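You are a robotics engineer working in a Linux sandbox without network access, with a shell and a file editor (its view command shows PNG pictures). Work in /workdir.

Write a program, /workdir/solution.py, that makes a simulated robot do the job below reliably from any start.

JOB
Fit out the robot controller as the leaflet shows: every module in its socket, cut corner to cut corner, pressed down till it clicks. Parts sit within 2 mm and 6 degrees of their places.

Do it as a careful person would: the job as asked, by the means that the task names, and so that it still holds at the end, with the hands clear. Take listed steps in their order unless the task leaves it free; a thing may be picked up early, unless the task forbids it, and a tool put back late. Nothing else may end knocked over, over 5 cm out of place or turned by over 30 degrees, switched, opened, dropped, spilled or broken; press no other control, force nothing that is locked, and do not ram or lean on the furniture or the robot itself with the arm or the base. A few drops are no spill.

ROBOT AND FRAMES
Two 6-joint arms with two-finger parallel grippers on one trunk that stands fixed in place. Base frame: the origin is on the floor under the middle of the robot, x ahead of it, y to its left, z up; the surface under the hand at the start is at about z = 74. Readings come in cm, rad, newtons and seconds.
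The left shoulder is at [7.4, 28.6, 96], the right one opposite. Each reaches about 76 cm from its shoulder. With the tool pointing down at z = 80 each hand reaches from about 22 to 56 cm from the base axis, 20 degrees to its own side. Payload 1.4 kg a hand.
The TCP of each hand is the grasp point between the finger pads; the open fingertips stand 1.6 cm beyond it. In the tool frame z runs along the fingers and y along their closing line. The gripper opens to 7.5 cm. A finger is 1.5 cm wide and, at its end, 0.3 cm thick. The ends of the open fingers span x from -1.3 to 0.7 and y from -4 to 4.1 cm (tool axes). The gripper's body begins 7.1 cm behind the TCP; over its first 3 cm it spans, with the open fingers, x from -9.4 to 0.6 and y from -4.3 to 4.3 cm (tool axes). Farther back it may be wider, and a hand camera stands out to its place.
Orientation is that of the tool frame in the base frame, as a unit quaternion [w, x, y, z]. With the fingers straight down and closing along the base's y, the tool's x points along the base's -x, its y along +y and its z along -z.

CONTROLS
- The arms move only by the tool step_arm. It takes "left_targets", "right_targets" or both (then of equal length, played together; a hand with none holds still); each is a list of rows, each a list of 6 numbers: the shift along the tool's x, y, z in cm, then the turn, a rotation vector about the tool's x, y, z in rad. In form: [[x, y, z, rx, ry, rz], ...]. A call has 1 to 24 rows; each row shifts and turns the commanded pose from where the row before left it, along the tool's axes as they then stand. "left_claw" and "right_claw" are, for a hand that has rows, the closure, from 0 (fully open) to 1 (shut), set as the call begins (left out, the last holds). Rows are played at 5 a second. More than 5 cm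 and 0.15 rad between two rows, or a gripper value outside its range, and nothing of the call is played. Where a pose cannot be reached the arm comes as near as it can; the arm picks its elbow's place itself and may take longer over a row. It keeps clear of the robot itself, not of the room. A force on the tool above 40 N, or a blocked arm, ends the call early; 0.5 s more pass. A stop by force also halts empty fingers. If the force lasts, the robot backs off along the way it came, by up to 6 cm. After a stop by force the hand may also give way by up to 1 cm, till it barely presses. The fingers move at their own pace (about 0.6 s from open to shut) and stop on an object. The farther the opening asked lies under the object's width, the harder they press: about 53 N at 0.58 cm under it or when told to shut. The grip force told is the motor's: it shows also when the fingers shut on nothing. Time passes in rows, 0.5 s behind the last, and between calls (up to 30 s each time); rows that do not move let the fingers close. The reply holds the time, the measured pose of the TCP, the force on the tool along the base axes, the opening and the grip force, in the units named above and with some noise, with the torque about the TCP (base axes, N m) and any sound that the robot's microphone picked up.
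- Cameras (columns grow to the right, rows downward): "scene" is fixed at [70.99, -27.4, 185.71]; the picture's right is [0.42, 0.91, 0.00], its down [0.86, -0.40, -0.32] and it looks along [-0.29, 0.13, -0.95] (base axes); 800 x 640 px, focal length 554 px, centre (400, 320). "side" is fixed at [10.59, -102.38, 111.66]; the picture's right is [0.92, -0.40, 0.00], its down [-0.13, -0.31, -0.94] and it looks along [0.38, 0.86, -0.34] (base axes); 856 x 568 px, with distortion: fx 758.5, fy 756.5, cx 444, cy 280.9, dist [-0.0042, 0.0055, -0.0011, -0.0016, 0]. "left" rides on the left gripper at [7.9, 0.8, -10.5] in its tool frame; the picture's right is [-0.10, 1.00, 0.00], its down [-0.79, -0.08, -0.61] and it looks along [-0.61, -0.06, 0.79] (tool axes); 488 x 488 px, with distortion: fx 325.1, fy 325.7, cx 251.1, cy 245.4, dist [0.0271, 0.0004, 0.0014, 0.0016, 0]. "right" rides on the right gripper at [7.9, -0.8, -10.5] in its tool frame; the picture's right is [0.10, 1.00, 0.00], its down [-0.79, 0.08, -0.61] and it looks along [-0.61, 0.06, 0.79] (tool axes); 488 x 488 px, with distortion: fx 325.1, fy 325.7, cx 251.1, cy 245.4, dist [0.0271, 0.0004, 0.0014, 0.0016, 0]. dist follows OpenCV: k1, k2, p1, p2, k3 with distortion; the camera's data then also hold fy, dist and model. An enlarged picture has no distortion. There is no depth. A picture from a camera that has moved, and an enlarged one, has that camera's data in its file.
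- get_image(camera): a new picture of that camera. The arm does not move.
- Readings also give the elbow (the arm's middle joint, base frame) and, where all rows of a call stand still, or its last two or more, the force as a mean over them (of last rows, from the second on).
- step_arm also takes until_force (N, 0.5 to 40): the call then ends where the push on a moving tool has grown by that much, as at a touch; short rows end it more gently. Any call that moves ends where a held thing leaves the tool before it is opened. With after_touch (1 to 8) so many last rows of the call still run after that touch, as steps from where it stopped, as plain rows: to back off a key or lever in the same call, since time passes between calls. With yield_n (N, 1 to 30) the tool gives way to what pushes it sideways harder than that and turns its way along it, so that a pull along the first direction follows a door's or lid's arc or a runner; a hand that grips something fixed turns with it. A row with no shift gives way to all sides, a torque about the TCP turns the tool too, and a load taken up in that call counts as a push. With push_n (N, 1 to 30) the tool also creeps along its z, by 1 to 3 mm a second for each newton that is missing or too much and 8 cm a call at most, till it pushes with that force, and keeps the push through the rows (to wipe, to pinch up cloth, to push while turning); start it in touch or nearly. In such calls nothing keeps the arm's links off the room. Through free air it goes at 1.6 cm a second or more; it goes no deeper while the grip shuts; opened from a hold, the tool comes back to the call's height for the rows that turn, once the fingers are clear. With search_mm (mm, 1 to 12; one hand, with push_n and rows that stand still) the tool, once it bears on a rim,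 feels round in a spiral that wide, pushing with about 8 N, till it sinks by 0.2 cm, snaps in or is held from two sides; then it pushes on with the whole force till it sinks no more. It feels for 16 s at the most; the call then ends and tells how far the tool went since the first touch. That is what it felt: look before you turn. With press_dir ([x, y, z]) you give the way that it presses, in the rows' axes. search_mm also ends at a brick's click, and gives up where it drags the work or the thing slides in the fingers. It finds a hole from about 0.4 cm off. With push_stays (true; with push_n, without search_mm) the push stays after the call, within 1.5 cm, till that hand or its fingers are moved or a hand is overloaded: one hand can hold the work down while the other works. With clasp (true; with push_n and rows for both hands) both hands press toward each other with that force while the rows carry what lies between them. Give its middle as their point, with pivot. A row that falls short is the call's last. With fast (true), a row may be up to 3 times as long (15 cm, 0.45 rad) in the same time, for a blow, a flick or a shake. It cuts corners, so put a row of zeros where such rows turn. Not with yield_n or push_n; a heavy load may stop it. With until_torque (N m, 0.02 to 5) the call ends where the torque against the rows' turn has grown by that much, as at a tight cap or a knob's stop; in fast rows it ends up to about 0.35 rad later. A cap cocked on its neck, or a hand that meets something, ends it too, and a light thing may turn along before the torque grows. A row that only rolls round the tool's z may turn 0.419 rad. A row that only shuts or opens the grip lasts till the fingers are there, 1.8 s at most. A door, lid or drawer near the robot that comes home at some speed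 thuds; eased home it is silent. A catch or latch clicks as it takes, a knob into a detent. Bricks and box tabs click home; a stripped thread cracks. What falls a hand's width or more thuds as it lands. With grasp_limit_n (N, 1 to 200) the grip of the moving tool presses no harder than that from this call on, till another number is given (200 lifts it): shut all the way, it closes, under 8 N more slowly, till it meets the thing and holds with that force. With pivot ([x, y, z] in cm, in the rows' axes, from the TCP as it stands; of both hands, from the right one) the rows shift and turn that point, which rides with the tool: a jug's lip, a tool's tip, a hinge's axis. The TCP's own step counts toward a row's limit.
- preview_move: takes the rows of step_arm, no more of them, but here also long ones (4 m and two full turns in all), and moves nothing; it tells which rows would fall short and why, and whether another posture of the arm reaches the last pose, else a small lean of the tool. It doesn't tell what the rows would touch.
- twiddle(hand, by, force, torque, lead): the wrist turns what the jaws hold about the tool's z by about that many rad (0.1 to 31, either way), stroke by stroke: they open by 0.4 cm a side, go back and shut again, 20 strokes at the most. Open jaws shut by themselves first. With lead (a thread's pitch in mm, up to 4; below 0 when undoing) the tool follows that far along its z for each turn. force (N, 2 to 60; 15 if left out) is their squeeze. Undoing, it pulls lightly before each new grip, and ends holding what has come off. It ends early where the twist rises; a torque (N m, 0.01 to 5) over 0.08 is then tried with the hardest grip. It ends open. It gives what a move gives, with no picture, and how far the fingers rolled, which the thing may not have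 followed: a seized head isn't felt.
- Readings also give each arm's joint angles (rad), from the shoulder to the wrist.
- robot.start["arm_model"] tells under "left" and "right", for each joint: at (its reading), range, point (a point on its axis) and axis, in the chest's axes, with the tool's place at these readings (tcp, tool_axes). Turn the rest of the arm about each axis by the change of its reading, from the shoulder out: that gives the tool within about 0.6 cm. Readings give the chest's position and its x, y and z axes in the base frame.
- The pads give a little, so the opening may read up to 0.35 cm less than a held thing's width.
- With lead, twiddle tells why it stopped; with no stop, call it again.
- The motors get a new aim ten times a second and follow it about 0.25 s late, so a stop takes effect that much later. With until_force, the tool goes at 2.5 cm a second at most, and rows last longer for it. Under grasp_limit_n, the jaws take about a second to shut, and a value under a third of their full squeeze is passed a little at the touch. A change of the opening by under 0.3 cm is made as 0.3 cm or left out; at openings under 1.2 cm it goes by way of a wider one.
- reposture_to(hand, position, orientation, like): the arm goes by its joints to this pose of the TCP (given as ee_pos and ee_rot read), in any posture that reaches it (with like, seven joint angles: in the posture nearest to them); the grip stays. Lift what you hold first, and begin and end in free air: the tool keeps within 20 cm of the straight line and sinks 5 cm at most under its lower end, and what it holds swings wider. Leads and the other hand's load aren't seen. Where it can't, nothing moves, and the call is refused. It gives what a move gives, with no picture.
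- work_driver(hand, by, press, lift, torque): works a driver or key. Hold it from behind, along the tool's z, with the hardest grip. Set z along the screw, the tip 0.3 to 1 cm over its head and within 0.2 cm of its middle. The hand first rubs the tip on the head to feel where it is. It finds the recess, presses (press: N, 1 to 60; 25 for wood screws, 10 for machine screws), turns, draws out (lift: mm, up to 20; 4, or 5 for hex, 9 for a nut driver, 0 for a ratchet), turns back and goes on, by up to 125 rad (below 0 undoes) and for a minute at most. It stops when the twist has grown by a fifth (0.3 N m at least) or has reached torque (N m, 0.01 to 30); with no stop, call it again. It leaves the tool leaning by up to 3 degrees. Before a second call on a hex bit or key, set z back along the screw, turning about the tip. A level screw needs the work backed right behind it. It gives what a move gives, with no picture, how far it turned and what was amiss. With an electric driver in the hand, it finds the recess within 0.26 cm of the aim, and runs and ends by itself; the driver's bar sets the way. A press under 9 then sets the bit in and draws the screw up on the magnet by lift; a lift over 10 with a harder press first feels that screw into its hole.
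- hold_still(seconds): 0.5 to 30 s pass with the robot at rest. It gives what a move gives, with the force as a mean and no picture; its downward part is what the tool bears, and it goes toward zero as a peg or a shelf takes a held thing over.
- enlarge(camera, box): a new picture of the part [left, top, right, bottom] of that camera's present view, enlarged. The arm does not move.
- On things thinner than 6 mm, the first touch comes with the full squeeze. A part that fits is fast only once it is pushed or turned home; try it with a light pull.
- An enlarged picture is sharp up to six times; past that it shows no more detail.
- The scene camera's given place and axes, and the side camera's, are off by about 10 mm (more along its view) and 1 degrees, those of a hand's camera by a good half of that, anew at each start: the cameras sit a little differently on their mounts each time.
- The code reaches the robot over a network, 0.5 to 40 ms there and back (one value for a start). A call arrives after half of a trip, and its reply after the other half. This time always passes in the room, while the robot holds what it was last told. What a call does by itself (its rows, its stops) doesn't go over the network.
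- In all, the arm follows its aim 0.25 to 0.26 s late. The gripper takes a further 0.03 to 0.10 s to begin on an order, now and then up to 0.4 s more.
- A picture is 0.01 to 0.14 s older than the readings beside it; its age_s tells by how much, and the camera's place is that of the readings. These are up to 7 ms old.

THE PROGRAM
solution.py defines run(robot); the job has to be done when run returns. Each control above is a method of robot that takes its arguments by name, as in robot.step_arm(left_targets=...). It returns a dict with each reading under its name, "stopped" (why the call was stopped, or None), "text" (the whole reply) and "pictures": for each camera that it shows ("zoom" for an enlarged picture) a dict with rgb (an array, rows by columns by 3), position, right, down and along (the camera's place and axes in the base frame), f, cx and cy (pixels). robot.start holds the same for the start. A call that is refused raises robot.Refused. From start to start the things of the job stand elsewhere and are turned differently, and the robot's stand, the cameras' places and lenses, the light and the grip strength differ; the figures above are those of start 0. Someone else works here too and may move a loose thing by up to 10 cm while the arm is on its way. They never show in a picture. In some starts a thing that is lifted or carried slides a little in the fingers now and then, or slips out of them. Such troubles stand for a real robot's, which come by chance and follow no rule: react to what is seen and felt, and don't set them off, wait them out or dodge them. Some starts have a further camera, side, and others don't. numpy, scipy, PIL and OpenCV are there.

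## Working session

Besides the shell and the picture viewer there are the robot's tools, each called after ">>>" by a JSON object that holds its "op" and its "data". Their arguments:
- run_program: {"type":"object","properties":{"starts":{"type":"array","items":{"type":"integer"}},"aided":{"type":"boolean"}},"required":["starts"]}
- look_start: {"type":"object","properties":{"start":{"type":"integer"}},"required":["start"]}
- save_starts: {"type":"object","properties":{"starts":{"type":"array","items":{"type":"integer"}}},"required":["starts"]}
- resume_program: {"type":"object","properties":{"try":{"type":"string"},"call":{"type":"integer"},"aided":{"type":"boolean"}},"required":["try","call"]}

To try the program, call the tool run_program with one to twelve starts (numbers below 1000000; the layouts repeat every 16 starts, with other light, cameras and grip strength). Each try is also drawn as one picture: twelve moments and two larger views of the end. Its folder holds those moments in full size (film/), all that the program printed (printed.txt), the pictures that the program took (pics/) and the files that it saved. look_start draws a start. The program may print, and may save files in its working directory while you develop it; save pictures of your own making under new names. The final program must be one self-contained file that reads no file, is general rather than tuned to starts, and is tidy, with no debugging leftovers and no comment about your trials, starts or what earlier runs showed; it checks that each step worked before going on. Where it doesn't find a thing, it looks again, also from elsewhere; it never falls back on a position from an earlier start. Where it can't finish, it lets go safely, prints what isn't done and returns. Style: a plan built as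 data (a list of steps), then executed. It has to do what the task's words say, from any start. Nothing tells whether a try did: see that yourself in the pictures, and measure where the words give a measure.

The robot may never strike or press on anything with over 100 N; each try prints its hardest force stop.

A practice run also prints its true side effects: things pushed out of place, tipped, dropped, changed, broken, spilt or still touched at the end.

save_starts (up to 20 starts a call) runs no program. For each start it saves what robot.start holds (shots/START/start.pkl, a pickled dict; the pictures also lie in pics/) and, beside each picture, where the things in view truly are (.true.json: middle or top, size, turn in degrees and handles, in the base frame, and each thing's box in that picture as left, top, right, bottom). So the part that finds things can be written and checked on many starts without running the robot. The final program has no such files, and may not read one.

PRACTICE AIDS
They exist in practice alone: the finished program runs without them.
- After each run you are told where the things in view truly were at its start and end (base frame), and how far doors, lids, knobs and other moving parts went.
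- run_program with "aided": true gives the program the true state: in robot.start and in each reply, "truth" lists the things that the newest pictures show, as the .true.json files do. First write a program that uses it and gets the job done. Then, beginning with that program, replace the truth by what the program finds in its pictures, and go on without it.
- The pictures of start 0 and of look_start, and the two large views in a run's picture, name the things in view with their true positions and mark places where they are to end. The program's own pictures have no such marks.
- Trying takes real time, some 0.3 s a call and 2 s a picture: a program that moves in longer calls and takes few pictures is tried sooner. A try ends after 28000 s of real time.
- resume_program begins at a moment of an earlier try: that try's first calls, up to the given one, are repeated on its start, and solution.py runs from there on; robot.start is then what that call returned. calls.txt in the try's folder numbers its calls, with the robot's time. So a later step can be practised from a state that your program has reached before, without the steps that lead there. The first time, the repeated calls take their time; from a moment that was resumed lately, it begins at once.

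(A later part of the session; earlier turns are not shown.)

```bash
cd /workdir && cp -r src dev/src_031 && cat src/10_geometry.py src/35_models.py src/45_space.py
```

```text
"""Fits out the robot controller: every module into its socket, in the leaflet's order, pressed till it clicks.

The scene camera finds the board and the modules. Each arm then learns its own errors from its camera's views of the
board. A module is set down and taken anew till a hand holds it so that it can be pressed home. Once it has clicked, a
hand's camera measures its lean, and a fingertip sets it upright if need be. Whatever is moved, slips or falls is
sought again. Lengths are in cm.
"""

import contextlib
import functools
import itertools
import math
from dataclasses import dataclass

import cv2
import numpy as np
from scipy.optimize import linear_sum_assignment
from scipy.spatial import ConvexHull
from scipy.spatial.transform import Rotation

# ---------------------------------------------------------------- geometry

DEG = math.pi / 180
EX, EY, EZ = np.eye(3)


def rot(vector):
    return Rotation.from_rotvec(np.asarray(vector, float)).as_matrix()


def rotvec(matrix):
    return Rotation.from_matrix(matrix).as_rotvec()


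def frame(turn=None, place=None):
    """A 4 x 4 pose, or a stack of them."""
    turn = np.eye(3) if turn is None else np.asarray(turn, float)
    place = np.zeros(3) if place is None else np.asarray(place, float)
    pose = np.zeros(np.broadcast_shapes(turn.shape[:-2], place.shape[:-1]) + (4, 4))
    pose[..., :3, :3], pose[..., :3, 3], pose[..., 3, 3] = turn, place, 1
    return pose


def shift(vector):
    return frame(None, vector)


def inv(pose):
    back = np.swapaxes(pose[..., :3, :3], -1, -2)
    return frame(back, -(back @ pose[..., :3, 3:])[..., 0])


def apply(pose, points):
    return points @ np.swapaxes(pose[..., :3, :3], -1, -2) + (
        pose[:3, 3] if pose.ndim == 2 else pose[..., None, :3, 3])


def motion(six):
    """The pose for a shift (cm) and a rotation vector (rad)."""
    return frame(rot(six[3:6]), six[:3])


def six_of(pose):
    return np.concatenate([pose[:3, 3], rotvec(pose[:3, :3])])


def adjoint(pose):
    """Carries a small motion from a frame's own axes to those in which its pose is given."""
    turn = pose[:3, :3]
    return np.block([[turn, np.cross(pose[:3, 3], turn.T).T], [np.zeros((3, 3)), turn]])


def apart(a, b):
    """Distance (cm) and angle (degrees) between two poses."""
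    d = six_of(inv(a) @ b)
    return float(np.linalg.norm(d[:3])), float(np.linalg.norm(d[3:]) / DEG)


def between(a, b, part):
    turn = rotvec(a[:3, :3].T @ b[:3, :3])
    return frame(a[:3, :3] @ rot(turn * part), a[:3, 3] * (1 - part) + b[:3, 3] * part)


def unit(v):
    return v / (np.linalg.norm(v, axis=-1, keepdims=True) + 1e-12)


def grid(xs, ys, zs):
    """All points with these coordinates, row by row."""
    return np.stack(np.meshgrid(xs, ys, zs), -1).reshape(-1, 3)


def turn_onto(a, b):
    """The least turn that takes one direction into another."""
    axis = np.cross(a, b)
    return rot(unit(axis) * math.atan2(np.linalg.norm(axis), a @ b))


class Solid:
    """A convex body: its corners, face planes and edges."""

    def __init__(self, points):
        points = np.asarray(points, float)
        hull = ConvexHull(points)
        planes = []
        for plane in hull.equations:
            if not any(np.allclose(plane, other, atol=1e-6) for other in planes):
                planes.append(plane)
        self.corners = points[hull.vertices]
        self.normals, self.offsets = np.array(planes)[:, :3], np.array(planes)[:, 3]
        self.middle = self.corners.mean(0)
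        self.radius = np.linalg.norm(self.corners - self.middle, axis=1).max()
        on = np.abs(self.corners @ self.normals.T + self.offsets) < 1e-5
        self.edges = []
        for i, j in itertools.combinations(range(len(planes)), 2):
            ends = np.flatnonzero(on[:, i] & on[:, j])
            if len(ends) == 2:
                self.edges.append((*self.corners[ends], i, j))

    def gap(self, points):
        """How far points lie outside (never overrated); negative inside."""
        return (points @ self.normals.T + self.offsets).max(-1)

    def hides(self, eye, points, margin=0.0):
        """Whether the body, grown by margin, cuts the sight lines from eye to points."""
        start = self.normals @ eye + self.offsets - margin
        rate = (points - eye) @ self.normals.T
        rate = np.where(np.abs(rate) < 1e-9, 1e-9, rate)
        cut = -start / rate
        enter = np.where(rate < 0, cut, 0).max(-1)
        leave = np.where(rate > 0, cut, 1).min(-1)
        return np.maximum(enter, 0) < np.minimum(leave, 1)

    def skin(self, spacing):
        """Points along all edges."""
        lines = [np.linspace(a, b, int(np.linalg.norm(b - a) / spacing) + 2) for a, b, _, _ in self.edges]
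        return np.unique(np.round(np.vstack(lines), 4), axis=0)


def box(low, high):
    return Solid(list(itertools.product(*zip(low, high))))

# ---------------------------------------------------------------- the things of the job
# A module's axes: x through its thickness, y along its length, z up from its foot.
# Its cut corner is at (+x, -y), and so is that of each socket in the board's axes.

TABLE = 74.0
RIM_HEIGHT, SOCKET_DEPTH, BEVEL = 2.4, 1.2, 0.1


def outline(width, length, cut, grow=0.0):
    cut, x, y = cut + grow * (2 - math.sqrt(2)), width / 2 + grow, length / 2 + grow
    return np.array([(-x, -y, 0), (x - cut, -y, 0), (x, cut - y, 0), (x, y, 0), (-x, y, 0)])


class Kind:
    """A type of module: its shape and its looks."""

    def __init__(self, name, size, cut, colour, finned=False):
        self.name, self.size, self.cut, self.colour, self.finned = name, np.array(size, float), cut, colour, finned
        width, length, height = size
        self.weight = 0.0095 * width * length * height
        rings = [(-BEVEL, -height / 2), (0, BEVEL - height / 2), (0, height / 2 - BEVEL), (-BEVEL, height / 2)]
        self.shape = Solid(np.vstack([outline(width, length, cut, grow) + z * EZ for grow, z in rings]))
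        self.body = Solid(np.vstack([outline(width, length, cut) + z * EZ for z in (-height / 2, height / 2)]))
        self.skin = self.body.skin(0.7)
        lines = [(a, b, None, 1) for a, b, _, _ in self.shape.edges]
        faces = [(i, j) for _, _, i, j in self.shape.edges]
        self.all_marks = marks_along(lines, max(size) / 22)
        self.beside = np.array(faces)[self.all_marks.lines]
        upright = np.abs(self.shape.normals[:, 2])
        self.bevelled = ((upright > 0.1) & (upright < 0.9))[self.beside].any(1)

    def marks(self, eye, focal):
        marks = self.all_marks
        facing = np.einsum("nk,njk->nj", unit(eye - marks.points), self.shape.normals[self.beside])
        front, back = facing.max(1), facing.min(1)
        weights = np.where(back < 0, 1.0, np.where(self.bevelled, 0.2, 0.6))
        weights = weights * (front > 0) * ((back < 0) | (back > 0.08))
        marks = Marks(marks.points, marks.ways, marks.sides, weights, marks.lines)
        return marks[weights > 0]

    def rise(self, pose):
        """The height of the module's middle over what it rests on."""
        return -(self.shape.corners @ pose[2, :3]).min()

    def leaning(self, lean):
        """The module's pose in its seat's axes when it leans in the socket by a rotation vector."""
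        turn, half = rot(lean), self.size[2] / 2
        return frame(turn, (*turn[:2, 2] * half, self.rise(turn) - half))


PSU = Kind("power supply", (4.0, 7.2, 6.4), 0.6, "plain")
CPU = Kind("processor module", (2.0, 7.2, 6.4), 0.6, "plain")
LARGE_AMP = Kind("large amplifier", (2.6, 7.2, 7.0), 0.6, "plain", finned=True)
SMALL_AMP = Kind("small amplifier", (2.0, 6.0, 5.6), 0.6, "blue", finned=True)
RELAY = Kind("safety relay", (2.2, 3.6, 4.2), 0.6, "yellow")
FUSE = Kind("fuse carrier", (1.4, 2.8, 3.2), 0.49, "orange")
BATTERY = Kind("backup battery", (2.4, 2.4, 4.0), 0.6, "purple")
GREEN = Kind("green terminal block", (1.8, 2.7, 3.0), 0.5, "green")
RED = Kind("red terminal block", (1.8, 3.4, 3.0), 0.5, "red")
GREY = Kind("grey terminal block", (1.8, 4.2, 3.0), 0.5, "plain")

# The board's axes: x along its rows, y toward its back wall, the origin at the height of the sockets' rims.
BACK_ROW, FRONT_ROW = 3.74, -5.06
SOCKETS = {
    "PSU": (PSU, -15.0, BACK_ROW), "CPU": (CPU, -9.8, BACK_ROW),
    "J1": (LARGE_AMP, -5.3, BACK_ROW), "J2": (LARGE_AMP, -0.6, BACK_ROW), "J3": (LARGE_AMP, 4.1, BACK_ROW),
    "J4": (SMALL_AMP, 8.5, BACK_ROW), "J5": (SMALL_AMP, 12.6, BACK_ROW), "J6": (SMALL_AMP, 16.7, BACK_ROW),
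    "K1": (RELAY, -15.8, FRONT_ROW), "K2": (RELAY, -11.2, FRONT_ROW),
    "F1": (FUSE, -6.6, FRONT_ROW), "F2": (FUSE, -2.6, FRONT_ROW), "BAT": (BATTERY, 1.8, FRONT_ROW),
    "X1": (GREEN, 6.6, FRONT_ROW), "X2": (RED, 11.3, FRONT_ROW), "X3": (GREY, 16.0, FRONT_ROW),
}


def seat_of(socket):
    """The pose of a module that is home in this socket, in the board's axes."""
    kind, x, y = SOCKETS[socket]
    return shift((x, y, kind.size[2] / 2 - SOCKET_DEPTH))


class BoardModel:
    """The edges of the sockets: both sides of the light rim, and the feet of the walls."""

    RINGS = ((0.35, 0, -1, 1.0), (0.15, 0, 1, 1.0), (0.33, -SOCKET_DEPTH, -1, 0.5), (0.04, -SOCKET_DEPTH, 1, 0.5))

    def __init__(self):
        lines, notes = [], []
        for kind, x, y in SOCKETS.values():
            for ring, (grow, z, lighter, weight) in enumerate(self.RINGS):
                corners = outline(*kind.size[:2], kind.cut, grow) + (x, y, z)
                for a, b in zip(corners, np.roll(corners, -1, 0)):
                    outward = unit(np.cross(b - a, EZ))
                    lines.append((a, b, outward * lighter, weight))
                    notes.append((ring, *outward, x, y, *kind.size[:2] / 2))
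        self.all_marks = marks_along(lines, 0.6)
        self.notes = np.array(notes)[self.all_marks.lines]

    def marks(self, eye, focal):
        ring, outward, middle, half = self.notes[:, 0], self.notes[:, 1:4], self.notes[:, 4:6], self.notes[:, 6:]
        sight = eye - self.all_marks.points
        facing = np.sum(unit(sight) * outward, 1)
        at_rim = self.all_marks.points + sight * SOCKET_DEPTH / np.maximum(sight[:, 2:], 0.1)
        beyond = (np.abs(at_rim[:, :2] - middle) - half).max(1)
        clear = ((ring < 2) | ((ring == 2) & (facing > 0.2) & (beyond < 1.4))
                 | ((ring == 3) & (facing < -0.2) & (beyond < -0.1)))
        scale = focal / np.linalg.norm(sight, axis=1) * np.sqrt(1 - facing ** 2)
        return self.all_marks[clear & (scale > 5)]


BOARD = BoardModel()
BOARD_SOLIDS = (box((-19.7, -9.4, -RIM_HEIGHT), (19.7, 9.4, -SOCKET_DEPTH)),
                box((-17.4, -7.5, -SOCKET_DEPTH), (18.1, 7.7, 0)), box((-19.7, 8.8, -RIM_HEIGHT), (19.7, 9.4, 1.1)))


class LeafletModel:
    """The leaflet's outline. Its axes: the origin in the middle of its foot, x to its back, z up."""

    def __init__(self):
        slope = np.array([14.7, 0, 26.0])
        self.corners = np.array([21 * EY, -21 * EY, slope - 21 * EY, slope + 21 * EY])
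        self.solid = Solid(np.vstack([self.corners, self.corners * (0, 1.04, 0) + 19 * EX]))
        inward = (slope, EY, -slope, -EY)
        self.all_marks = marks_along([(a, b, unit(side), 1) for a, b, side in
                                      zip(self.corners, np.roll(self.corners, -1, 0), inward)], 1.0)

    def marks(self, eye, focal):
        return self.all_marks


LEAFLET = LeafletModel()

# The robot itself: the deck that carries the arms and juts over the table's edge, the mast and the shoulders.
DECK = box((-9, -44, 78.5), (16.8, 44, 86.5))
ROBOT_SOLIDS = (DECK, box((-9, -5, TABLE), (2, 5, 170)), box((0, -35, TABLE), (11, -25, 115)),
                box((0, 25, TABLE), (11, 35, 115)))

# ---------------------------------------------------------------- free space


class Relief:
    """The height of everything that stands on the table, in layers grown by several margins."""

    CELL, LOW, SHAPE = 0.2, np.array([-20.0, -90.0]), (600, 900)
    FINE, COARSE, WIDE, LINKS = range(4)
    MARGINS = ((0.25, 0.1), (1.1, 0.45), (2.6, 1.8), (5.5, 5.0))

    def __init__(self, things=(), under=None):
        self.layers = (np.stack([np.full(self.SHAPE, TABLE + up, np.float32) for _, up in self.MARGINS])
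                       if under is None else under.layers.copy())
        for solid, pose in things:
            self.add(solid, pose)

    def add(self, solid, pose):
        normals = solid.normals @ pose[:3, :3].T
        corners = apply(pose, solid.corners)
        for layer, (out, up) in zip(self.layers, self.MARGINS):
            low, high = self.cells(corners.min(0) - out), self.cells(corners.max(0) + out) + 1
            x, y = (self.LOW[k] + np.arange(low[k], high[k]) * self.CELL for k in (0, 1))
            top, foot = np.full((len(x), len(y)), corners[:, 2].max() + up), -np.inf
            for (nx, ny, nz), offset in zip(normals, solid.offsets - normals @ pose[:3, 3]):
                room = out * math.hypot(nx, ny) + up * abs(nz) - offset - nx * x[:, None] - ny * y
                if nz > 1e-4:
                    top = np.minimum(top, room / nz)
                else:
                    foot = np.maximum(foot, room / min(nz, -1e-4))
            window = layer[low[0]:high[0], low[1]:high[1]]
            np.maximum(window, np.where(top >= foot, top, 0), out=window, casting="unsafe")

    def cells(self, points):
        return np.clip(np.rint((points[..., :2] - self.LOW) / self.CELL).astype(int), 0, np.array(self.SHAPE) - 1)

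    def room(self, layer, points):
        """The least height of a set of points (last axis but one) over a layer."""
        cells = self.cells(points)
        return (points[..., 2] - self.layers[layer][cells[..., 0], cells[..., 1]]).min(-1)

    def rooms(self, layer, points, spots):
        """The same for several sets of points, each shifted to each of several spots."""
        strides = (self.SHAPE[1], 1)
        cells = (np.rint(points[..., :2] / self.CELL).astype(int) @ strides)[..., None] + self.cells(spots) @ strides
        return (points[..., 2:].astype(np.float32) - self.layers[layer].take(cells, mode="clip")).min(-2)

    def hand_room(self, tools, opening):
        return np.minimum(self.room(self.FINE, apply(tools, finger_points(opening))),
                          self.room(self.COARSE, apply(tools, body_points(opening))))

    def arm_room(self, hand, joints):
        links = link_frames(hand, joints)
        centres = [links[3] @ (6.5, 0, -7.4, 1), links[4] @ (0, 0, 0, 1), links[5] @ (0, 0, -5, 1)]
        return self.room(self.LINKS, np.stack(centres, -2)[..., :3])


def find_way(kinematics, relief, start, goal, points):
    """Joint readings from start to goal, and for each whether it is in the open: straight up, across, straight down.

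    points outline the hand and its load in the tool's axes.
    """
    def readings(poses):
        return kinematics.allowed(kinematics.joints(poses, STRAIGHTEST))

    def rising(pose, extra):
        lift = max(0.0, 0.3 - relief.room(Relief.WIDE, apply(pose, points))) + extra
        return readings(shift(np.linspace(0, min(lift, 30), int(lift) + 2)[:, None] * EZ) @ pose)

    part = np.linspace(0, 1, 60)[1:-1, None]
    for extra, pull in ((0, 0), (2, 0), (4, 0), (7, 0), (4, 7), (11, 0), (9, 8), (7, 15), (15, 10), (15, 20)):
        up, down = rising(start, extra), rising(goal, extra)[::-1]
        across = up[-1] * (1 - part) + down[0] * part
        if pull:
            poses = kinematics.tool(across)
            inward = unit((SHOULDER[kinematics.hand] - poses[:, :3, 3]) * (1, 1, 0))
            across = readings(shift(inward * pull * np.sin(part * math.pi)) @ poses)
        way = np.vstack([up, across, down])
        if (relief.room(Relief.WIDE, apply(kinematics.tool(across), points)).min() > -0.3
                and relief.arm_room(kinematics.hand, across).min() > -1 and np.abs(np.diff(way, axis=0)).max() < 0.3):
            return way, np.repeat([False, True, False], [len(up), len(across), len(down)])
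    return None
```

```bash
cd /workdir && cat src/50_planning.py src/32_gripper.py
```

```text
# ---------------------------------------------------------------- choosing grasps and places

PAD = np.array([(x, 0, z) for z in np.arange(-1.9, TIP, 0.2) for x in np.arange(-2.9, FRONT, 0.2)
                if x > np.interp(-z, -FINGER[:, 0], FINGER[:, 1])])
TIP_CORNERS = np.array([(FRONT, 0, TIP), (-0.4, 0, TIP)])
APPROACHES = [quarter + angle for quarter in (0, 90, 180, 270)
              for angle in (0, 10, 20, 30, 35, 40, 45, 50, 55, 60, 70, 80)]
TABLE_GAP, SOCKET_GAP = 1.2, 0.7
MOVE_COST = 4.0


class Grasps:
    """Ways to hold a module, as poses of the tool in the module's axes."""

    def __init__(self, kind, poses):
        poses = np.array(poses)
        widths = np.round(np.abs(poses[:, :3, 1])) @ kind.size
        pads = apply(poses, PAD)
        sides = poses[:, None, :3, 1] * (widths[:, None, None] / 2 - 0.03)
        touch = np.minimum(kind.body.gap(pads + sides) < 0, kind.body.gap(pads - sides) < 0)
        areas = touch.sum(1) * 0.04 + 1e-6
        self.kind, self.poses = kind, poses
        self.middles = np.sum(pads * touch[..., None], 1) * 0.04 / areas[:, None]
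        self.costs = (np.where(areas > 0.3, 0.8 / areas, 9) + np.clip(2 * (widths + 1.0 - WIDEST), 0, None)
                      + np.linalg.norm(self.middles, axis=1) * kind.size.prod() / 400)
        self.points = {gap: [apply(poses, np.array([points(min(width + gap, WIDEST)) for width in widths]))
                             for points in (finger_points, body_points)] for gap in (TABLE_GAP, SOCKET_GAP)}

    def holding(self, hands, relief, pose, spots=None, gap=TABLE_GAP, least=0.0):
        """What it costs each hand to hold the module so, at pose, shifted to each spot: [hand, grasp, spot]."""
        if spots is None:
            spots = np.round(pose[None, :3, 3] * (1, 1, 0))
            pose = shift(-spots[0]) @ pose
        costs = np.full((len(hands), len(self.poses), len(spots)), np.inf, np.float32)
        tools = pose @ self.poses
        fingers, body = (apply(pose, points) for points in self.points[gap])
        which = np.flatnonzero((np.abs(tools[:, 2, 1]) < 0.6) & (tools[:, 2, 2] < -0.3)
                               & (body[..., 2].min(1) > TABLE + 0.4))
        room = relief.rooms(Relief.COARSE, body[which], spots)
        grasp, spot = np.nonzero((room > least) & (relief.rooms(Relief.FINE, fingers[which], spots) > 0))
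        crowding = 0.6 * np.clip(1 - room[grasp, spot] / 1.5, 0, 1) + 4 * np.abs(tools[which[grasp], 2, 1])
        tools = tools[which[grasp]]
        tools[:, :3, 3] += spots[spot]
        for index, hand in enumerate(hands):
            near = np.flatnonzero(np.linalg.norm(tools[:, :2, 3] - SHOULDER[hand.name][:2], axis=1) < 75)
            joints = hand.kinematics.joints(tools[near], rough=True)
            cost = hand.kinematics.strain(joints, least * 5 * DEG) + hand.dislike(tools[near])
            near, joints, cost = (each[np.isfinite(cost)] for each in (near, joints, cost))
            above = hand.kinematics.joints(shift(3 * EZ) @ tools[near], rough=True)
            clear = np.isfinite(hand.kinematics.strain(above, -2 * DEG)) & (relief.arm_room(hand.name, joints) > 0)
            costs[index, which[grasp[near]], spot[near]] = np.where(clear, cost + crowding[near], np.inf)
        return costs

    def seating(self, hands, relief, seat):
        """What it costs each hand to press the module home, held so: [hand, grasp]."""
        tilts = np.arccos(np.clip(-self.poses[:, 2, 2], -1, 1))
        costs = self.holding(hands, relief, seat, gap=SOCKET_GAP)[..., 0] + (tilts / (30 * DEG)) ** 2
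        return np.where(tilts < 46 * DEG, costs + np.linalg.norm(self.middles[:, :2], axis=1), np.inf)


@functools.cache
def grasps_of(kind):
    half, poses = kind.size / 2, []
    for axis, sign, angle, variant in itertools.product(range(3), (1, -1), APPROACHES, (0, 1)):
        across, along = [each for each in np.eye(3) if not each[axis]]
        way = math.cos(angle * DEG) * across + math.sin(angle * DEG) * along
        turn = np.column_stack([np.cross(sign * np.eye(3)[axis], way), sign * np.eye(3)[axis], way])
        if axis == 0:
            spot, beyond = (half[2] - (1.4, 0.9)[variant]) * EZ, (1.5, 1.0)[variant]
        else:
            spot, beyond = -variant * np.sign(round(way @ along, 6)) * min(2.0, half @ along - 0.9) * along, 1.5
        low, high = 0.2 - half + (SOCKET_DEPTH + 0.1) * EZ * (axis == 0), half - 0.2
        pose = frame(turn, spot + (beyond - TIP) * way - 0.1 * turn[:, 0])
        corners, steep = apply(pose, TIP_CORNERS), np.abs(way) > 0.3
        over = ((corners - np.where(way > 0, high, low))[:, steep] / way[steep]).max()
        entry = ((spot + np.sign(way) * half)[steep] / way[steep]).min()
        poses.append(shift(-max(0.0, over, entry + beyond - 3.3) * way) @ pose)
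    return Grasps(kind, poses)


class Routes:
    """The cheapest ways to bring a module to its seat, setting it down on the way as often as it takes."""

    def __init__(self, grasps, hands, relief, direct, spots, drawbacks, present):
        self.grasps, self.hands, self.spots, self.direct = grasps, hands, spots, direct
        faces = [UPRIGHT, LYING, ON_EDGE]
        faces += [present] * all(face[2] @ present[2] < 0.9 for face in faces)
        self.turns = [resting(grasps.kind, rot(yaw * DEG * EZ) @ face, (0, 0))
                      for face in faces for yaw in range(0, 360, 30)]
        self.holds = np.full(self.direct.shape + (len(self.turns), len(spots)), np.inf, np.float32)
        for index, turn in enumerate(self.turns):
            footprint = apply(turn, grasps.kind.skin) * (1, 1, 0) + TABLE * EZ
            free = np.flatnonzero(relief.rooms(Relief.WIDE, footprint, spots) > -2)
            self.holds[:, :, index, free] = grasps.holding(hands, relief, turn, spots[free], least=0.25)
        self.extra = drawbacks + 0.4 * np.array([abs(turn[2, 1]) for turn in self.turns])[:, None]
        self.onward = self.direct
        for _ in range(4):
            self.values = (self.holds + self.taking()[..., None, None].astype(np.float32)).min((0, 1))
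            self.onward = np.minimum(self.direct, self.setting_down().min((2, 3)))

    def taking(self):
        """What it costs from here on, once a hand takes the module by a grasp."""
        return self.onward + self.grasps.costs + MOVE_COST

    def setting_down(self, dead_end=np.inf):
        """What it costs from here on, once the module is set down: [hand, grasp, turn, spot]."""
        return self.holds + (np.minimum(self.values, dead_end) + self.extra).astype(np.float32)

    def place(self, costs):
        turn, spot = np.unravel_index(costs.argmin(), costs.shape)
        return shift(self.spots[spot]) @ self.turns[turn]


@dataclass
class Carry:
    """Take a part by a grasp and bring it to a pose on the table, or into a socket."""
    part: object
    hand: object
    grasp: np.ndarray
    place: np.ndarray = None
    socket: str = ""


@dataclass
class Drag:
    """Pull a part over the table with the shut fingertips on its top."""
    part: object
    hand: object
    touch: np.ndarray
    vector: np.ndarray


@dataclass
class Tamp:
    """Press a part that stands in its socket home, or upright, with the shut fingertips on a point of its top."""
    part: object
    hand: object
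    touch: np.ndarray
    point: np.ndarray


def touches(hand, point):
    """Poses of the tool in which the tip of the shut fingers is at a point, each with a cost for its slant."""
    out = point - SHOULDER[hand.name]
    for swing, tilt, roll in itertools.product((0, -30, 30, -60, 60), (0, 15, 30, 42, 52, 60), (0, 90, -90)):
        touch = tool_pose(None, math.atan2(out[1], out[0]) / DEG + swing, tilt, 0, roll)
        tip = apply(touch, TIP_CORNERS)
        yield shift(point - tip[tip[:, 2] < tip[:, 2].min() + 0.05].mean(0)) @ touch, tilt / 60


def plan_drag(part, routes, relief, inset):
    """The drag after which the part is easiest to take, or at least nearer; None if there is none."""
    kind, hands, middle = part.kind, routes.hands, part.pose[:3, 3]
    vectors = np.array([far * np.array([math.cos(a), math.sin(a), 0]) for far in (4, 7, 11, 16, 22)
                        for a in np.arange(24) * 15 * DEG])
    skin = apply(part.pose, kind.skin)
    core = skin - 0.45 * unit((skin - middle) * (1, 1, 0))
    core = core[relief.room(Relief.FINE, core[:, None]) > -0.5]
    if len(core):
        sweep = np.linspace(0, 1, 16)[1:, None, None, None] * vectors[:, None]
        vectors = vectors[relief.room(Relief.FINE, core + sweep).min(0) > -0.5]
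    vectors = vectors[inset(middle + vectors) > 5]
    if not len(vectors):
        return None
    ends, here = middle * (1, 1, 0) + vectors, shift(-middle * (1, 1, 0)) @ settled(kind, part.pose)
    ease = [(routes.grasps.holding(hands, relief, frame(rot(yaw * DEG * EZ)) @ here, ends, least=0.25)
             + routes.taking()[..., None]).min((0, 1)) for yaw in (-20, 0, 20)]
    reach = np.min([np.linalg.norm(ends[:, :2] - SHOULDER[name][:2], axis=1) for name in HANDS], 0)
    costs = np.minimum(ease, 30 + 0.3 * np.abs(reach - 42)).mean(0) + 0.12 * np.linalg.norm(vectors, axis=1)
    best, spread = (np.inf, None), kind.size[np.abs(here[2, :3]) < 0.7].min() / 2 - 0.7
    for hand, (inward, ahead) in itertools.product(hands, ((0, 0), (1, 0), (0, 1))):
        aside = max(spread, 0) * (inward * unit((SHOULDER[hand.name] - middle) * (1, 1, 0)) + ahead * EX)
        for touch, slant in touches(hand, top_at(kind, part.pose, middle + aside)):
            tools = shift(np.linspace(0, 1, 7)[:, None, None] * vectors) @ touch
            effort = hand.kinematics.strain(hand.kinematics.joints(tools, rough=True), -2 * DEG).max(0)
            if np.isfinite(effort).any():
                effort += hand.dislike(touch) + 0.6 * np.linalg.norm(aside) + slant
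                total = np.where(relief.hand_room(tools, 0).min(0) > 0.3, costs + effort, np.inf)
                if total.min() < best[0]:
                    best = (total.min(), Drag(part, hand, inv(part.pose) @ touch, vectors[total.argmin()]))
    return best[1]


class Planner:
    """Says what to do next to get a part into a socket."""

    def __init__(self, cell):
        self.cell, self.hands, self.can_wait = cell, list(cell.hands.values()), []

    def spots(self, clear_of=()):
        """Places to set a part down, each with a cost for being far from the board or near the table's edge."""
        board = self.cell.board[:3, 3]
        spots = grid(np.arange(23.0, board[0] + 8, 3), np.arange(-57.0, 58, 3), [0])
        spots = spots[self.cell.inset(spots) > 7]
        for part in clear_of:
            spots = spots[np.linalg.norm(spots[:, :2] - part.pose[:2, 3], axis=1) > 19]
        brink = np.clip(19 - self.cell.inset(spots), 0, None)
        return spots, 0.02 * np.linalg.norm(spots[:, :2] - board[:2], axis=1) + 0.04 * brink ** 2

    def next_socket(self, kind):
        return next(name for name in self.cell.empty() if SOCKETS[name][0] is kind)

    def filled(self, *without):
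        """The relief as it will be with the board full."""
        return Relief([(SOCKETS[name][0].body, self.cell.seat(name)) for name in self.cell.empty()],
                      self.cell.relief(*without))

    def routes(self, part, clear_of=(), grasps=None, later=False):
        grasps, relief = grasps or grasps_of(part.kind), self.cell.relief(part)
        direct = grasps.seating(self.hands, relief, self.cell.seat(self.next_socket(part.kind)))
        return Routes(grasps, self.hands, self.filled(part) if later else relief, direct,
                      *self.spots(clear_of), settled(part.kind, part.pose)[:3, :3])

    def starts(self, part, relief):
        """The cost of each grasp where the part now is. From under the robot's deck it cannot be lifted."""
        costs = grasps_of(part.kind).holding(self.hands, relief, part.pose)[..., 0]
        return costs + (np.inf if self.cell.under_deck(part) else 0)

    def filling(self, socket):
        """The next action for a socket; None once it is filled and nothing more is to be done there."""
        if part := self.cell.occupant(socket):
            return self.tamping(part) if (part.askew or not part.home) and self.cell.tamps[socket] < 8 else None
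        kind, seat = SOCKETS[socket][0], self.cell.seat(socket)
        grasps, options = grasps_of(kind), []
        for part in self.cell.loose():
            if part.kind is kind:
                relief = self.cell.relief(part)
                starts = self.starts(part, relief)
                options.append((part, starts, starts + grasps.costs + grasps.seating(self.hands, relief, seat)))
        if not options:
            raise Deadlock(f"no {kind.name} is found")
        part, starts, direct = min(options, key=lambda option: (option[2].min(), option[1].min()))
        if direct.min() > 8:
            routes = self.routes(part)
            totals = starts + routes.taking() - MOVE_COST
            if not np.isfinite(totals.min()):
                if action := self.freeing(part, routes):
                    return action
                self.cell.parts.remove(part)
                raise Deadlock(f"the {kind.name} is out of reach")
            if totals.min() < direct.min() - 0.5:
                hand, grasp = np.unravel_index(totals.argmin(), totals.shape)
                place = routes.place(routes.setting_down()[hand, grasp])
                return Carry(part, self.hands[hand], grasps.poses[grasp], place)
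        hand, grasp = np.unravel_index(direct.argmin(), direct.shape)
        return Carry(part, self.hands[hand], grasps.poses[grasp], socket=socket)

    def tamping(self, part):
        """A press on the middle of a part's top, or on its raised side if it is askew; None if no finger reaches."""
        relief, options, point = self.cell.relief(part), [], part.kind.size[2] / 2 * EZ
        if part.askew:
            point = point - unit(part.stance[:3, 2] * (1, 1, 0)) * (part.kind.size / 2 - 0.5)
        for hand in self.hands:
            for touch, slant in touches(hand, apply(part.pose, point)):
                if relief.hand_room(touch, 0) > 0.3:
                    effort = hand.kinematics.strain(hand.kinematics.joints(touch)) + hand.dislike(touch)
                    options.append((effort + 3 * slant, hand, inv(part.pose) @ touch))
        cost, hand, touch = min(options, key=lambda option: option[0], default=(np.inf, None, None))
        return Tamp(part, hand, touch, point) if np.isfinite(cost) else None

    def tidying(self):
        """An action for a part that lies on or against something, or that the filled board would put out of reach."""
        def place_on_board(part):
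            return apply(inv(self.cell.board), part.pose[:3, 3])

        for part in sorted(self.cell.loose(), key=lambda part: -abs(place_on_board(part)[0])):
            (x, y, _), flat = place_on_board(part), rests_flat(part.kind, part.pose)
            if part in self.can_wait or (flat and (y < 0 or abs(x) > 30)):
                continue
            routes = self.routes(part, later=True)
            if flat and (self.starts(part, self.filled(part)) + routes.taking()).min() < 3 * MOVE_COST + 8:
                self.can_wait.append(part)
            elif action := self.aside(part, routes) or self.freeing(part, routes):
                return action
        return None

    def aside(self, part, routes):
        """Take a part to where it is best placed for its own turn; None if it cannot be taken."""
        places = routes.setting_down(40)
        totals = self.starts(part, self.cell.relief(part)) + routes.grasps.costs + places.min((2, 3))
        if not np.isfinite(totals.min()):
            return None
        hand, grasp = np.unravel_index(totals.argmin(), totals.shape)
        return Carry(part, self.hands[hand], routes.grasps.poses[grasp], routes.place(places[hand, grasp]))

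    def unloading(self, hand):
        """Where to set down what a hand holds."""
        kind, held = hand.load
        routes = self.routes(Part(kind, hand.tool @ held), grasps=Grasps(kind, [*grasps_of(kind).poses, inv(held)]))
        places = routes.setting_down(40)[self.hands.index(hand), -1]
        if not np.isfinite(places.min()):
            raise Trouble(f"there is no place for the {kind.name}")
        return routes.place(places)

    def freeing(self, part, routes):
        """No grasp leads on from where the part is: clear a neighbour away or drag the part, if either can be done."""
        drag = plan_drag(part, routes, self.cell.relief(part), self.cell.inset)
        distances = {other: apart(other.pose, part.pose)[0] for other in self.cell.loose() if other is not part}
        others = sorted((other for other in distances if distances[other] < 18), key=distances.get)
        helpful = [other for other in others
                   if np.isfinite((self.starts(part, self.cell.relief(part, other)) + routes.taking()).min())]
        for other in helpful + ([] if drag else others):
            action = self.aside(other, self.routes(other, [part], later=True))
            if action:
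                return action
        for other in others:
            drag = drag or plan_drag(other, self.routes(other, [part]), self.cell.relief(other), self.cell.inset)
        return drag

# ---------------------------------------------------------------- the gripper, in the tool's axes

WIDEST = 7.5
TIP, FRONT = 1.6, 0.7
# Level by level: z, the x of the finger's flank, and the finger's thickness.
FINGER = np.array([(1.6, -0.4, 0.25), (0.6, -1.3, 0.43), (-0.3, -2.0, 0.59), (-1.1, -2.6, 0.73), (-2.3, -3.6, 1.25),
                   (-3.5, -4.6, 1.75), (-4.3, -5.6, 2.1), (-4.9, -6.6, 2.3)])
FINGER_SOLIDS = [Solid([(x, y, z) for z, flank, thick in levels for x in (FRONT, flank) for y in (0, thick * side)])
                 for side in (1, -1) for levels in (FINGER[:4], np.vstack([FINGER[3:], (-6.6, -9.3, 2.6)]))]
PALM = box((-9.4, -7, -12), (1.2, 7, -5.9))


def gripper_blockers(tool, opening):
    sides = (1, 1, -1, -1)
    fingers = [(solid, tool @ shift(EY * side * opening / 2), 0.12) for solid, side in zip(FINGER_SOLIDS, sides)]
    return fingers + [(PALM, tool, 0.2)]


def finger_points(opening):
    """Points that outline the fingers."""
    half = [(x, opening / 2 + y * thick, z) for z, flank, thick in FINGER[:6]
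            for x, y in ((FRONT, 1), (flank, 0.5), ((FRONT + flank) / 2, 0.9), (FRONT, 0))[:2 + (z < 0) + (z < -2)]]
    return np.vstack([half, np.multiply(half, (1, -1, 1))])


def body_points(opening):
    """Points that outline the rest of the hand, camera included."""
    wide = max(4.2, opening / 2 + 2.4)
    rails = [(x, y, z) for x, z in ((FRONT, -6.4), (-9.3, -5.6)) for y in np.linspace(-wide, wide, 5)]
    rails += [(x, y, z) for x, z in ((FRONT, -8.8), (-9.3, -8.8), (-8.8, -11.3)) for y in (-4.2, -1.4, 1.4, 4.2)]
    roots = [(x, y * (opening / 2 + out), z) for y in (1, -1)
             for x, out, z in ((FRONT, 2.3, -4.9), (-2.5, 2.3, -4.9), (-5.6, 1, -4.3), (-7.4, 1, -5.1))]
    camera = [(x, y, z) for x, z in ((8.9, -10.2), (10.4, -11.8), (8.9, -13.3)) for y in (-1.4, 1.4)]
    return np.array(rails + roots + camera + [(3, 0, -11.4), (5.5, 0, -11.4), (7.5, 0, -11.2)])


class FingerModel:
    """The outline of the fingers as the hand's camera sees it."""

    OUTER = ((0.27, 1.6), (0.74, -1.1), (2.06, -4.2))
    FLANK = ((FRONT, 1.6), (-0.4, 1.6), (-0.78, 1.2), (-1.32, 0.6), (-1.8, 0.0), (-3.73, -3.0))

    def __init__(self, opening):
        lines = []
        for side in (1, -1):
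            y = side * opening / 2
            outer = [np.array([FRONT, y + side * thick, z]) for thick, z in self.OUTER]
            flank = [np.array([x, y, z]) for x, z in self.FLANK]
            lines += [(a, b, side * EY, 1) for a, b in zip(outer, outer[1:])]
            lines += [(a, b, -side * EY, 1) for a, b in zip(flank, flank[1:])] + [(flank[0], outer[0], EZ, 3)]
        self.all_marks = marks_along(lines, 0.2)

    def marks(self, eye, focal):
        return self.all_marks
```

```bash
cd /workdir && cat src/70_handling.py src/80_job.py
```

```text
# ---------------------------------------------------------------- handling one module

# The forces (N) of successive pushes and of straightening, and the offsets of successive tries to enter a socket.
PRESSES, STRAIGHTENING = (4, 7, 10, 14, 18, 23, 28, 34, 41), 10
NUDGES = [(0, 0, 0), (0, 0, 0), (0, 0.22, 0), (0, -0.22, 0), (0.22, 0, 0), (-0.22, 0, 0)]


def width_in(kind, held):
    return np.round(np.abs(held[1, :3])) @ kind.size


def squared(held):
    """The pose in the tool's axes that a module takes when the fingers shut on it."""
    axis = np.argmax(np.abs(held[1, :3]))
    across = held[:3, axis] * np.sign(held[1, axis])
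    return frame(turn_onto(across, EY) @ held[:3, :3], held[:3, 3] * (1, 0, 1))


def find_near(view, kind, pose, reach, tilt):
    """The best fit of a module that rests about as given: within reach cm, and tilted by some rad at most."""
    pixels = view.f / np.linalg.norm(pose[:3, 3] - view.pose[:3, 3])
    sight = unit(pose[:3, 3] - view.pose[:3, 3])
    guesses = [frame(rot(yaw * DEG * EZ) @ pose[:3, :3], pose[:3, 3] + depth * min(reach, 1) * sight)
               for yaw in np.arange(-3, 4) * 3 * reach for depth in (-1, -0.5, 0, 0.5, 1)]
    fits = [fit_edges([view], kind, guess, level_slack(guess, 2, 0.4, tilt, 0.2), (12, 8, 6, 4, 3, 2),
                      frame(guess[:3, :3], (*guess[:2, 3], pose[2, 3])))
            for _, guess in slide_search(view, kind, guesses, reach * pixels)[:5] + [(0, pose)]]
    return max(fits, key=lambda fit: fit.support - 0.08 * apart(fit.pose, pose)[0])


def find_held(view, tool, kind, held, reach, trust=0.2):
    """The best fit of a module between the fingers: within reach cm of held, or slid farther by its weight.

    A fit far from held has to be better by trust, and by more where it turns edges out of the camera's sight.
    """
    sight = unit((held[:3, 3] - apply(inv(tool), view.pose[:3, 3])) * (1, 0, 1))
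    fall = unit(-tool[2, :3] * (1, 0, 1))
    pixels = view.f / np.linalg.norm((tool @ held)[:3, 3] - view.pose[:3, 3])
    guesses = [tool @ frame(rot(angle * DEG * EY), depth * min(reach, 1) * sight) @ held
               for angle in np.arange(-12 * reach, 12 * reach + 1, 3) for depth in (-1, -0.5, 0, 0.5, 1)]

    def refined(pose, slide, turn):
        pose = tool @ squared(inv(tool) @ pose)
        return fit_edges([view], kind, pose, slack_in(tool, pose, (slide, 0.05, slide, 0.008, turn, 0.008)),
                         (12, 8, 6, 4, 3, 2))

    def merit(fit):
        far, turn = apart(fit.pose, tool @ held)
        return fit.support - min(trust, 0.25 * far + 0.035 * turn)

    places = [pose for _, pose in slide_search(view, kind, guesses, reach * pixels)[:5]]
    fits = [refined(pose, 1, 0.1) for pose in places]
    fits += [refined(frame((tool @ held)[:3, :3], pose[:3, 3]), 0.5, 0.008) for pose in places[:2]]
    fits += [refined(tool @ shift(far * fall) @ held, 0.3, 0.008) for far in np.linspace(0.4, 2.4, 6)]
    unmoved = refined(tool @ held, 0.15, 0.008)
    moved = max(fits, key=merit, default=unmoved)
    hidden = 1 - math.sqrt(min(1.0, moved.count / max(unmoved.count, 1)))
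    return moved if merit(moved) - hidden * moved.support > merit(unmoved) else unmoved


class Handler:
    """Picks, places, drags and seats modules."""

    def __init__(self, cell, seeker):
        self.cell, self.seeker = cell, seeker

    def look(self, hand, part, expected, reach):
        """The part's pose as the hand's camera sees it. A part that is not there is struck off."""
        view = hand.close_up(expected[:3, 3], part.kind.body.radius + reach + 0.6)
        open_count = len(visible_marks(view, part.kind, expected))
        view.blockers += self.cell.screens(part)
        if len(visible_marks(view, part.kind, expected)) < 0.35 * open_count:
            return expected
        flat = rests_flat(part.kind, part.pose)
        fit = find_near(view, part.kind, expected, reach, 0.01 if flat else 0.03)
        if fit.support < 0.45 or fit.count < 20:
            self.cell.parts.remove(part)
            raise Trouble(f"the {part.kind.name} is not where it was")
        part.pose = settled(part.kind, fit.pose) if flat else fit.pose
        part.sure = part.sure or shows_way_round(view, part.kind, fit.pose)
        return fit.pose

    def approach(self, hand, part, grasp, gape):
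        """Hover over a part, ready for a grasp; gives the part's pose as seen from there."""
        self.cell.make_way_for(hand)
        planned, relief = part.pose, self.cell.relief()
        points = apply(planned @ grasp, hand.outline(gape))
        rise = max(reach_over(part.kind, planned, points), -relief.room(Relief.FINE, points))
        hand.travel(shift((rise + 1.6) * EZ) @ planned @ grasp, relief, gape)
        hand.play([hand.aim])
        seen = self.look(hand, part, planned, 1.2)
        far, turn = apart(planned, part.pose)
        if far > 0.9 or turn > 8:
            part.surprises += 1
            text = f"the {part.kind.name} lies otherwise than planned for"
            raise hand.failure(text) if part.surprises > 1 else Trouble(text)
        return seen

    def pick(self, hand, part, grasp):
        kind, width = part.kind, width_in(part.kind, inv(grasp))
        gape = min(width + TABLE_GAP, WIDEST)
        seen = self.approach(hand, part, grasp, gape)
        if not part.sure:
            self.seeker.confirm(part)
            raise Trouble(f"the {kind.name} needed a closer look")
        for _ in range(4):
            across = (seen @ grasp)[:3, 1]
            up = unit(EZ - across * across[2])
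            rise = reach_over(kind, seen, apply(seen @ grasp, finger_points(gape)), up)
            hand.sink(shift((rise + 0.8) * up) @ seen @ grasp, 0.2, step=0.6)
            seen = self.look(hand, part, seen, 0.4)
            hand.sink(shift((rise + 0.2) * up) @ seen @ grasp, np.clip((gape - width) / 4, 0.06, 0.2))
            if hand.sink(shift(max(0, rise - 0.5) * up) @ seen @ grasp, step=0.4) < 0.3:
                break
            hand.slide((hand.lag() + 2.2) * EZ)
        else:
            raise hand.failure(f"the fingers do not get around the {kind.name}")
        hand.slide(((seen @ grasp)[2, 3] - hand.tool[2, 3]) / up[2] * up, 0.7)
        held = squared(inv(hand.tool) @ seen)
        hand.grip(0)
        self.cell.parts.remove(part)
        hand.load = (kind, held)
        if not -0.5 < hand.opening - width < 0.25:
            self.let_go(hand, TABLE_GAP)
            raise hand.failure(f"the fingers miss the {kind.name}")
        hand.slide(2.0 * EZ)
        self.check_load(hand, 0.6)

    def check_load(self, hand, reach, trust=0.2):
        """See how the module sits in the fingers."""
        kind, held = hand.load
        if hand.opening < width_in(kind, held) - 0.6:
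            raise Trouble(f"the {kind.name} has slipped out")
        view = hand.close_up((hand.tool @ held)[:3, 3], kind.body.radius + reach + 0.3)
        fit = find_held(view, hand.tool, kind, held, reach, trust)
        if fit.support > 0.4:
            hand.load = (kind, inv(hand.tool) @ fit.pose)

    def carry(self, hand, pose, over):
        """Bring the load to so many cm over a pose."""
        hand.travel(shift(over * EZ) @ pose @ inv(hand.load[1]), self.cell.relief())
        hand.play([hand.aim])
        self.check_load(hand, 1.0)

    def let_go(self, hand, gap):
        """Open the fingers and raise them till the readings show them clear of the module."""
        kind, held = hand.load
        pose, gape = hand.tool @ held, min(width_in(kind, held) + gap, WIDEST)
        hand.load = None
        hand.grip(gape)
        for _ in range(4):
            depth = reach_over(kind, pose, apply(hand.tool, finger_points(gape)))
            if depth > -0.6:
                hand.slide((depth + 1.2) * EZ, 0.6)

    def place(self, hand, pose):
        self.carry(hand, pose, 2.5)
        kind, held = hand.load
        hand.sink(shift(0.6 * EZ) @ pose @ inv(held), 0.4, step=0.7)
        hand.touch_down(2.4)
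        part = Part(kind, settled(kind, hand.tool @ held))
        self.cell.parts.append(part)
        self.let_go(hand, TABLE_GAP)
        self.look(hand, part, part.pose, 0.8)
        return part

    def lower(self, hand):
        """Set any load down on whatever is under it."""
        if hand.load:
            hand.touch_down(25, step=0.5)
            self.let_go(hand, TABLE_GAP)

    def seat_for(self, hand, socket):
        """The seat as the hand's camera sees it, or else as the arm's model has it."""
        seen = self.cell.sight_seat(hand, socket)
        return self.cell.seat(socket) if seen is None else seen

    def press(self, hand, tool, point):
        """Push down harder and harder toward a pose of the tool, easing off each time. Tells what came of it."""
        outcome, softness = "stuck", hand.softness(tool, point)
        hand.slide(-0.9 * EZ, 0.3)
        for force in PRESSES:
            kept = min(force, 10, 6.5 / softness)
            stop = hand.push(point, [(tool, -force * EZ)] * (2 if force > kept else 0) + [(tool, -kept * EZ)])
            off = apply(hand.tool, point) - apply(tool, point)
            if hand.clicked:
                outcome = "home"
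            elif np.linalg.norm(off[:2]) > 0.75:
                outcome = "tipped"
            elif force >= 10 and off[2] + kept * (0.012 + 0.045 * softness) > 0.87:
                outcome = "outside"
            if outcome != "stuck" or (stop and "blocked" not in stop):
                break
        hand.push(point, [(shift(max(0.0, off[2]) * EZ) @ tool, np.zeros(3))])
        return outcome

    def insert(self, hand, socket):
        """Press the load into a socket. One that goes in but does not click is left there, to be looked at anew."""
        kind, seat = hand.load[0], self.cell.seat(socket)
        self.carry(hand, seat, SOCKET_DEPTH + 1.7)
        self.cell.tried.add(socket)
        hand.clicked = False
        for nudge in NUDGES:
            hand.sink(shift((SOCKET_DEPTH + 0.9) * EZ) @ seat @ inv(hand.load[1]), 0.25, step=0.6)
            seat = self.seat_for(hand, socket)
            self.check_load(hand, 0.5)
            tool, foot = seat @ shift(nudge) @ inv(hand.load[1]), apply(hand.load[1], -kind.size[2] / 2 * EZ)
            hand.sink(shift((SOCKET_DEPTH + 0.2) * EZ) @ tool, 0.07, foot, step=0.25)
            outcome = self.press(hand, tool, foot)
            if outcome == "home":
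                self.cell.parts.append(Part(kind, self.cell.seat(socket), socket, home=True))
            if outcome in ("home", "stuck"):
                return self.let_go(hand, SOCKET_GAP)
            hand.slide((SOCKET_DEPTH + 1.4 - (hand.tool @ hand.load[1] - seat)[2, 3]) * EZ, 0.5)
            if outcome == "tipped":
                self.check_load(hand, 2.5, trust=0.03)
                break
        raise hand.failure(f"the {kind.name} does not go into {socket}")

    def hover(self, hand, part, touch):
        """Bring the shut fingers over a module that stands in its socket; gives the seat as seen from there."""
        self.cell.tamps[part.socket] += 1
        self.cell.make_way_for(hand)
        hand.travel(shift(3 * EZ) @ part.pose @ touch, self.cell.relief(), 0)
        hand.play([hand.aim])
        return self.seat_for(hand, part.socket)

    def tamp(self, hand, part, touch, point):
        tool, tip = self.hover(hand, part, touch) @ touch, apply(inv(touch), point)
        hand.clicked = False
        hand.sink(shift(1.3 * EZ) @ tool, 0.1, tip)
        part.home = self.press(hand, tool, tip) == "home"
        if not part.home:
            self.cell.parts.remove(part)
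        hand.slide(3 * EZ)
        if not part.home:
            raise hand.failure(f"the {part.kind.name} does not click in {part.socket}")

    def straighten(self, hand, part, touch, point):
        """Bear on the raised side of a leaning module's top, and take that point to where it belongs."""
        tool, tip = self.hover(hand, part, touch) @ touch, apply(inv(touch), point)
        leaning = shift(part.pose[:3, :3] @ (apply(part.stance, point) - point)) @ tool
        part.stance = None
        hand.sink(shift(0.4 * EZ) @ leaning, 0.07, tip)
        hand.push(tip, [(leaning, -5 * EZ)] * 2 + [(tool, -STRAIGHTENING * EZ)] * 3
                  + [(tool, -3 * EZ), (shift(0.4 * EZ) @ tool, np.zeros(3))])
        hand.slide(2 * EZ)

    def drag(self, hand, part, touch, vector):
        seen = self.approach(hand, part, touch, 0)
        hand.sink(shift(0.5 * EZ) @ seen @ touch, 0.2)
        self.cell.parts.remove(part)
        touched = hand.touch_down(2.0)
        if touched:
            start, pull = hand.tool, 2.5 * unit(vector) - 6 * EZ
            way = [shift(share * vector) @ start for share in np.linspace(0, 1, int(np.linalg.norm(vector) / 5) + 2)]
            hand.push(TIP_CORNERS.mean(0), [(start, -6 * EZ)] * 2 + [(pose, pull) for pose in way[1:]]
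                      + [(way[-1], -6 * EZ), (shift(0.5 * EZ) @ way[-1], np.zeros(3))])
        hand.slide(3 * EZ)
        if not touched:
            raise hand.failure(f"the fingers miss the top of the {part.kind.name}")

# ---------------------------------------------------------------- the job

PLAN = [
    ("survey",),
    *[("calibrate", hand) for hand in HANDS],
    *[("fit", socket) for socket in SOCKETS],
    *[("recheck", socket) for socket in SOCKETS],
]

# Besides a step that goes wrong, a picture or a pose may be too poor to compute with.
SETBACKS = (Trouble, ValueError, cv2.error)


class Job:
    """Carries out the steps of the plan."""

    def __init__(self, robot):
        self.cell = Cell(robot)
        self.planner, self.seeker, self.inspector = Planner(self.cell), Seeker(self.cell), Inspector(self.cell)
        self.handler = Handler(self.cell, self.seeker)

    def survey(self):
        self.cell.survey()

    def calibrate(self, name):
        self.cell.calibrate(self.cell.hands[name])

    def fit(self, socket):
        """Look, choose and act till the socket is filled. A setback is reported, and the work taken up anew."""
        reason, deadlocks = "the moves lead nowhere", 0
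        for _ in range(30):
            try:
                if self.advance(socket):
                    return
            except SETBACKS as setback:
                reason = setback
                print(f"{socket}: {setback}.")
                if isinstance(setback, Deadlock):
                    deadlocks, self.seeker.given_up = deadlocks + 1, []
                if deadlocks == 3:
                    break
        raise Trouble(f"{socket} is not filled, since {reason}")

    def recheck(self, socket):
        """Later work may have pushed a module askew: look at it anew, and set it right if need be."""
        if part := self.cell.occupant(socket):
            part.stance = None
        self.fit(socket)

    def advance(self, socket):
        """Take one action toward filling a socket; tells whether none was left to take."""
        self.unload()
        part = self.cell.occupant(socket)
        if part and part.home and part.stance is None:
            self.inspector.inspect(part)
        self.cell.glance()
        self.seeker.seek()
        action = self.planner.tidying() or self.planner.filling(socket)
        if action is not None:
            self.do(action)
        return action is None

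    def do(self, action):
        if isinstance(action, Drag):
            self.handler.drag(action.hand, action.part, action.touch, action.vector)
        elif isinstance(action, Tamp):
            press = self.handler.straighten if action.part.askew else self.handler.tamp
            press(action.hand, action.part, action.touch, action.point)
        else:
            self.handler.pick(action.hand, action.part, action.grasp)
            if action.socket:
                self.handler.insert(action.hand, action.socket)
            else:
                self.handler.place(action.hand, action.place)

    def unload(self):
        """Set down whatever a hand still holds, to be looked at anew."""
        for hand in self.cell.hands.values():
            if hand.load:
                hand.play([hand.aim] * 3)
                if hand.opening < width_in(*hand.load) - 0.6:
                    hand.load = None
                else:
                    self.cell.parts.remove(self.handler.place(hand, self.planner.unloading(hand)))

    def withdraw(self):
        """Leave both hands empty and clear of the work, as far as that can be done."""
        steps = [self.unload] * 3 + [functools.partial(step, hand) for step in (self.handler.lower, self.cell.rest) * 2
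                                     for hand in self.cell.hands.values()]
        for step in steps:
            with contextlib.suppress(*SETBACKS):
                step()


def run(robot):
    job = Job(robot)
    try:
        for step, *arguments in PLAN:
            getattr(job, step)(*arguments)
    except SETBACKS as setback:
        print(f"Stopped: {setback}.")
    job.withdraw()
    done = [part.socket for part in job.cell.parts if part.upright]
    undone = ", ".join(socket for socket in SOCKETS if socket not in done)
    print(f"Not clicked home and seen upright: {undone}." if undone else "Every module has clicked and sits upright.")
```

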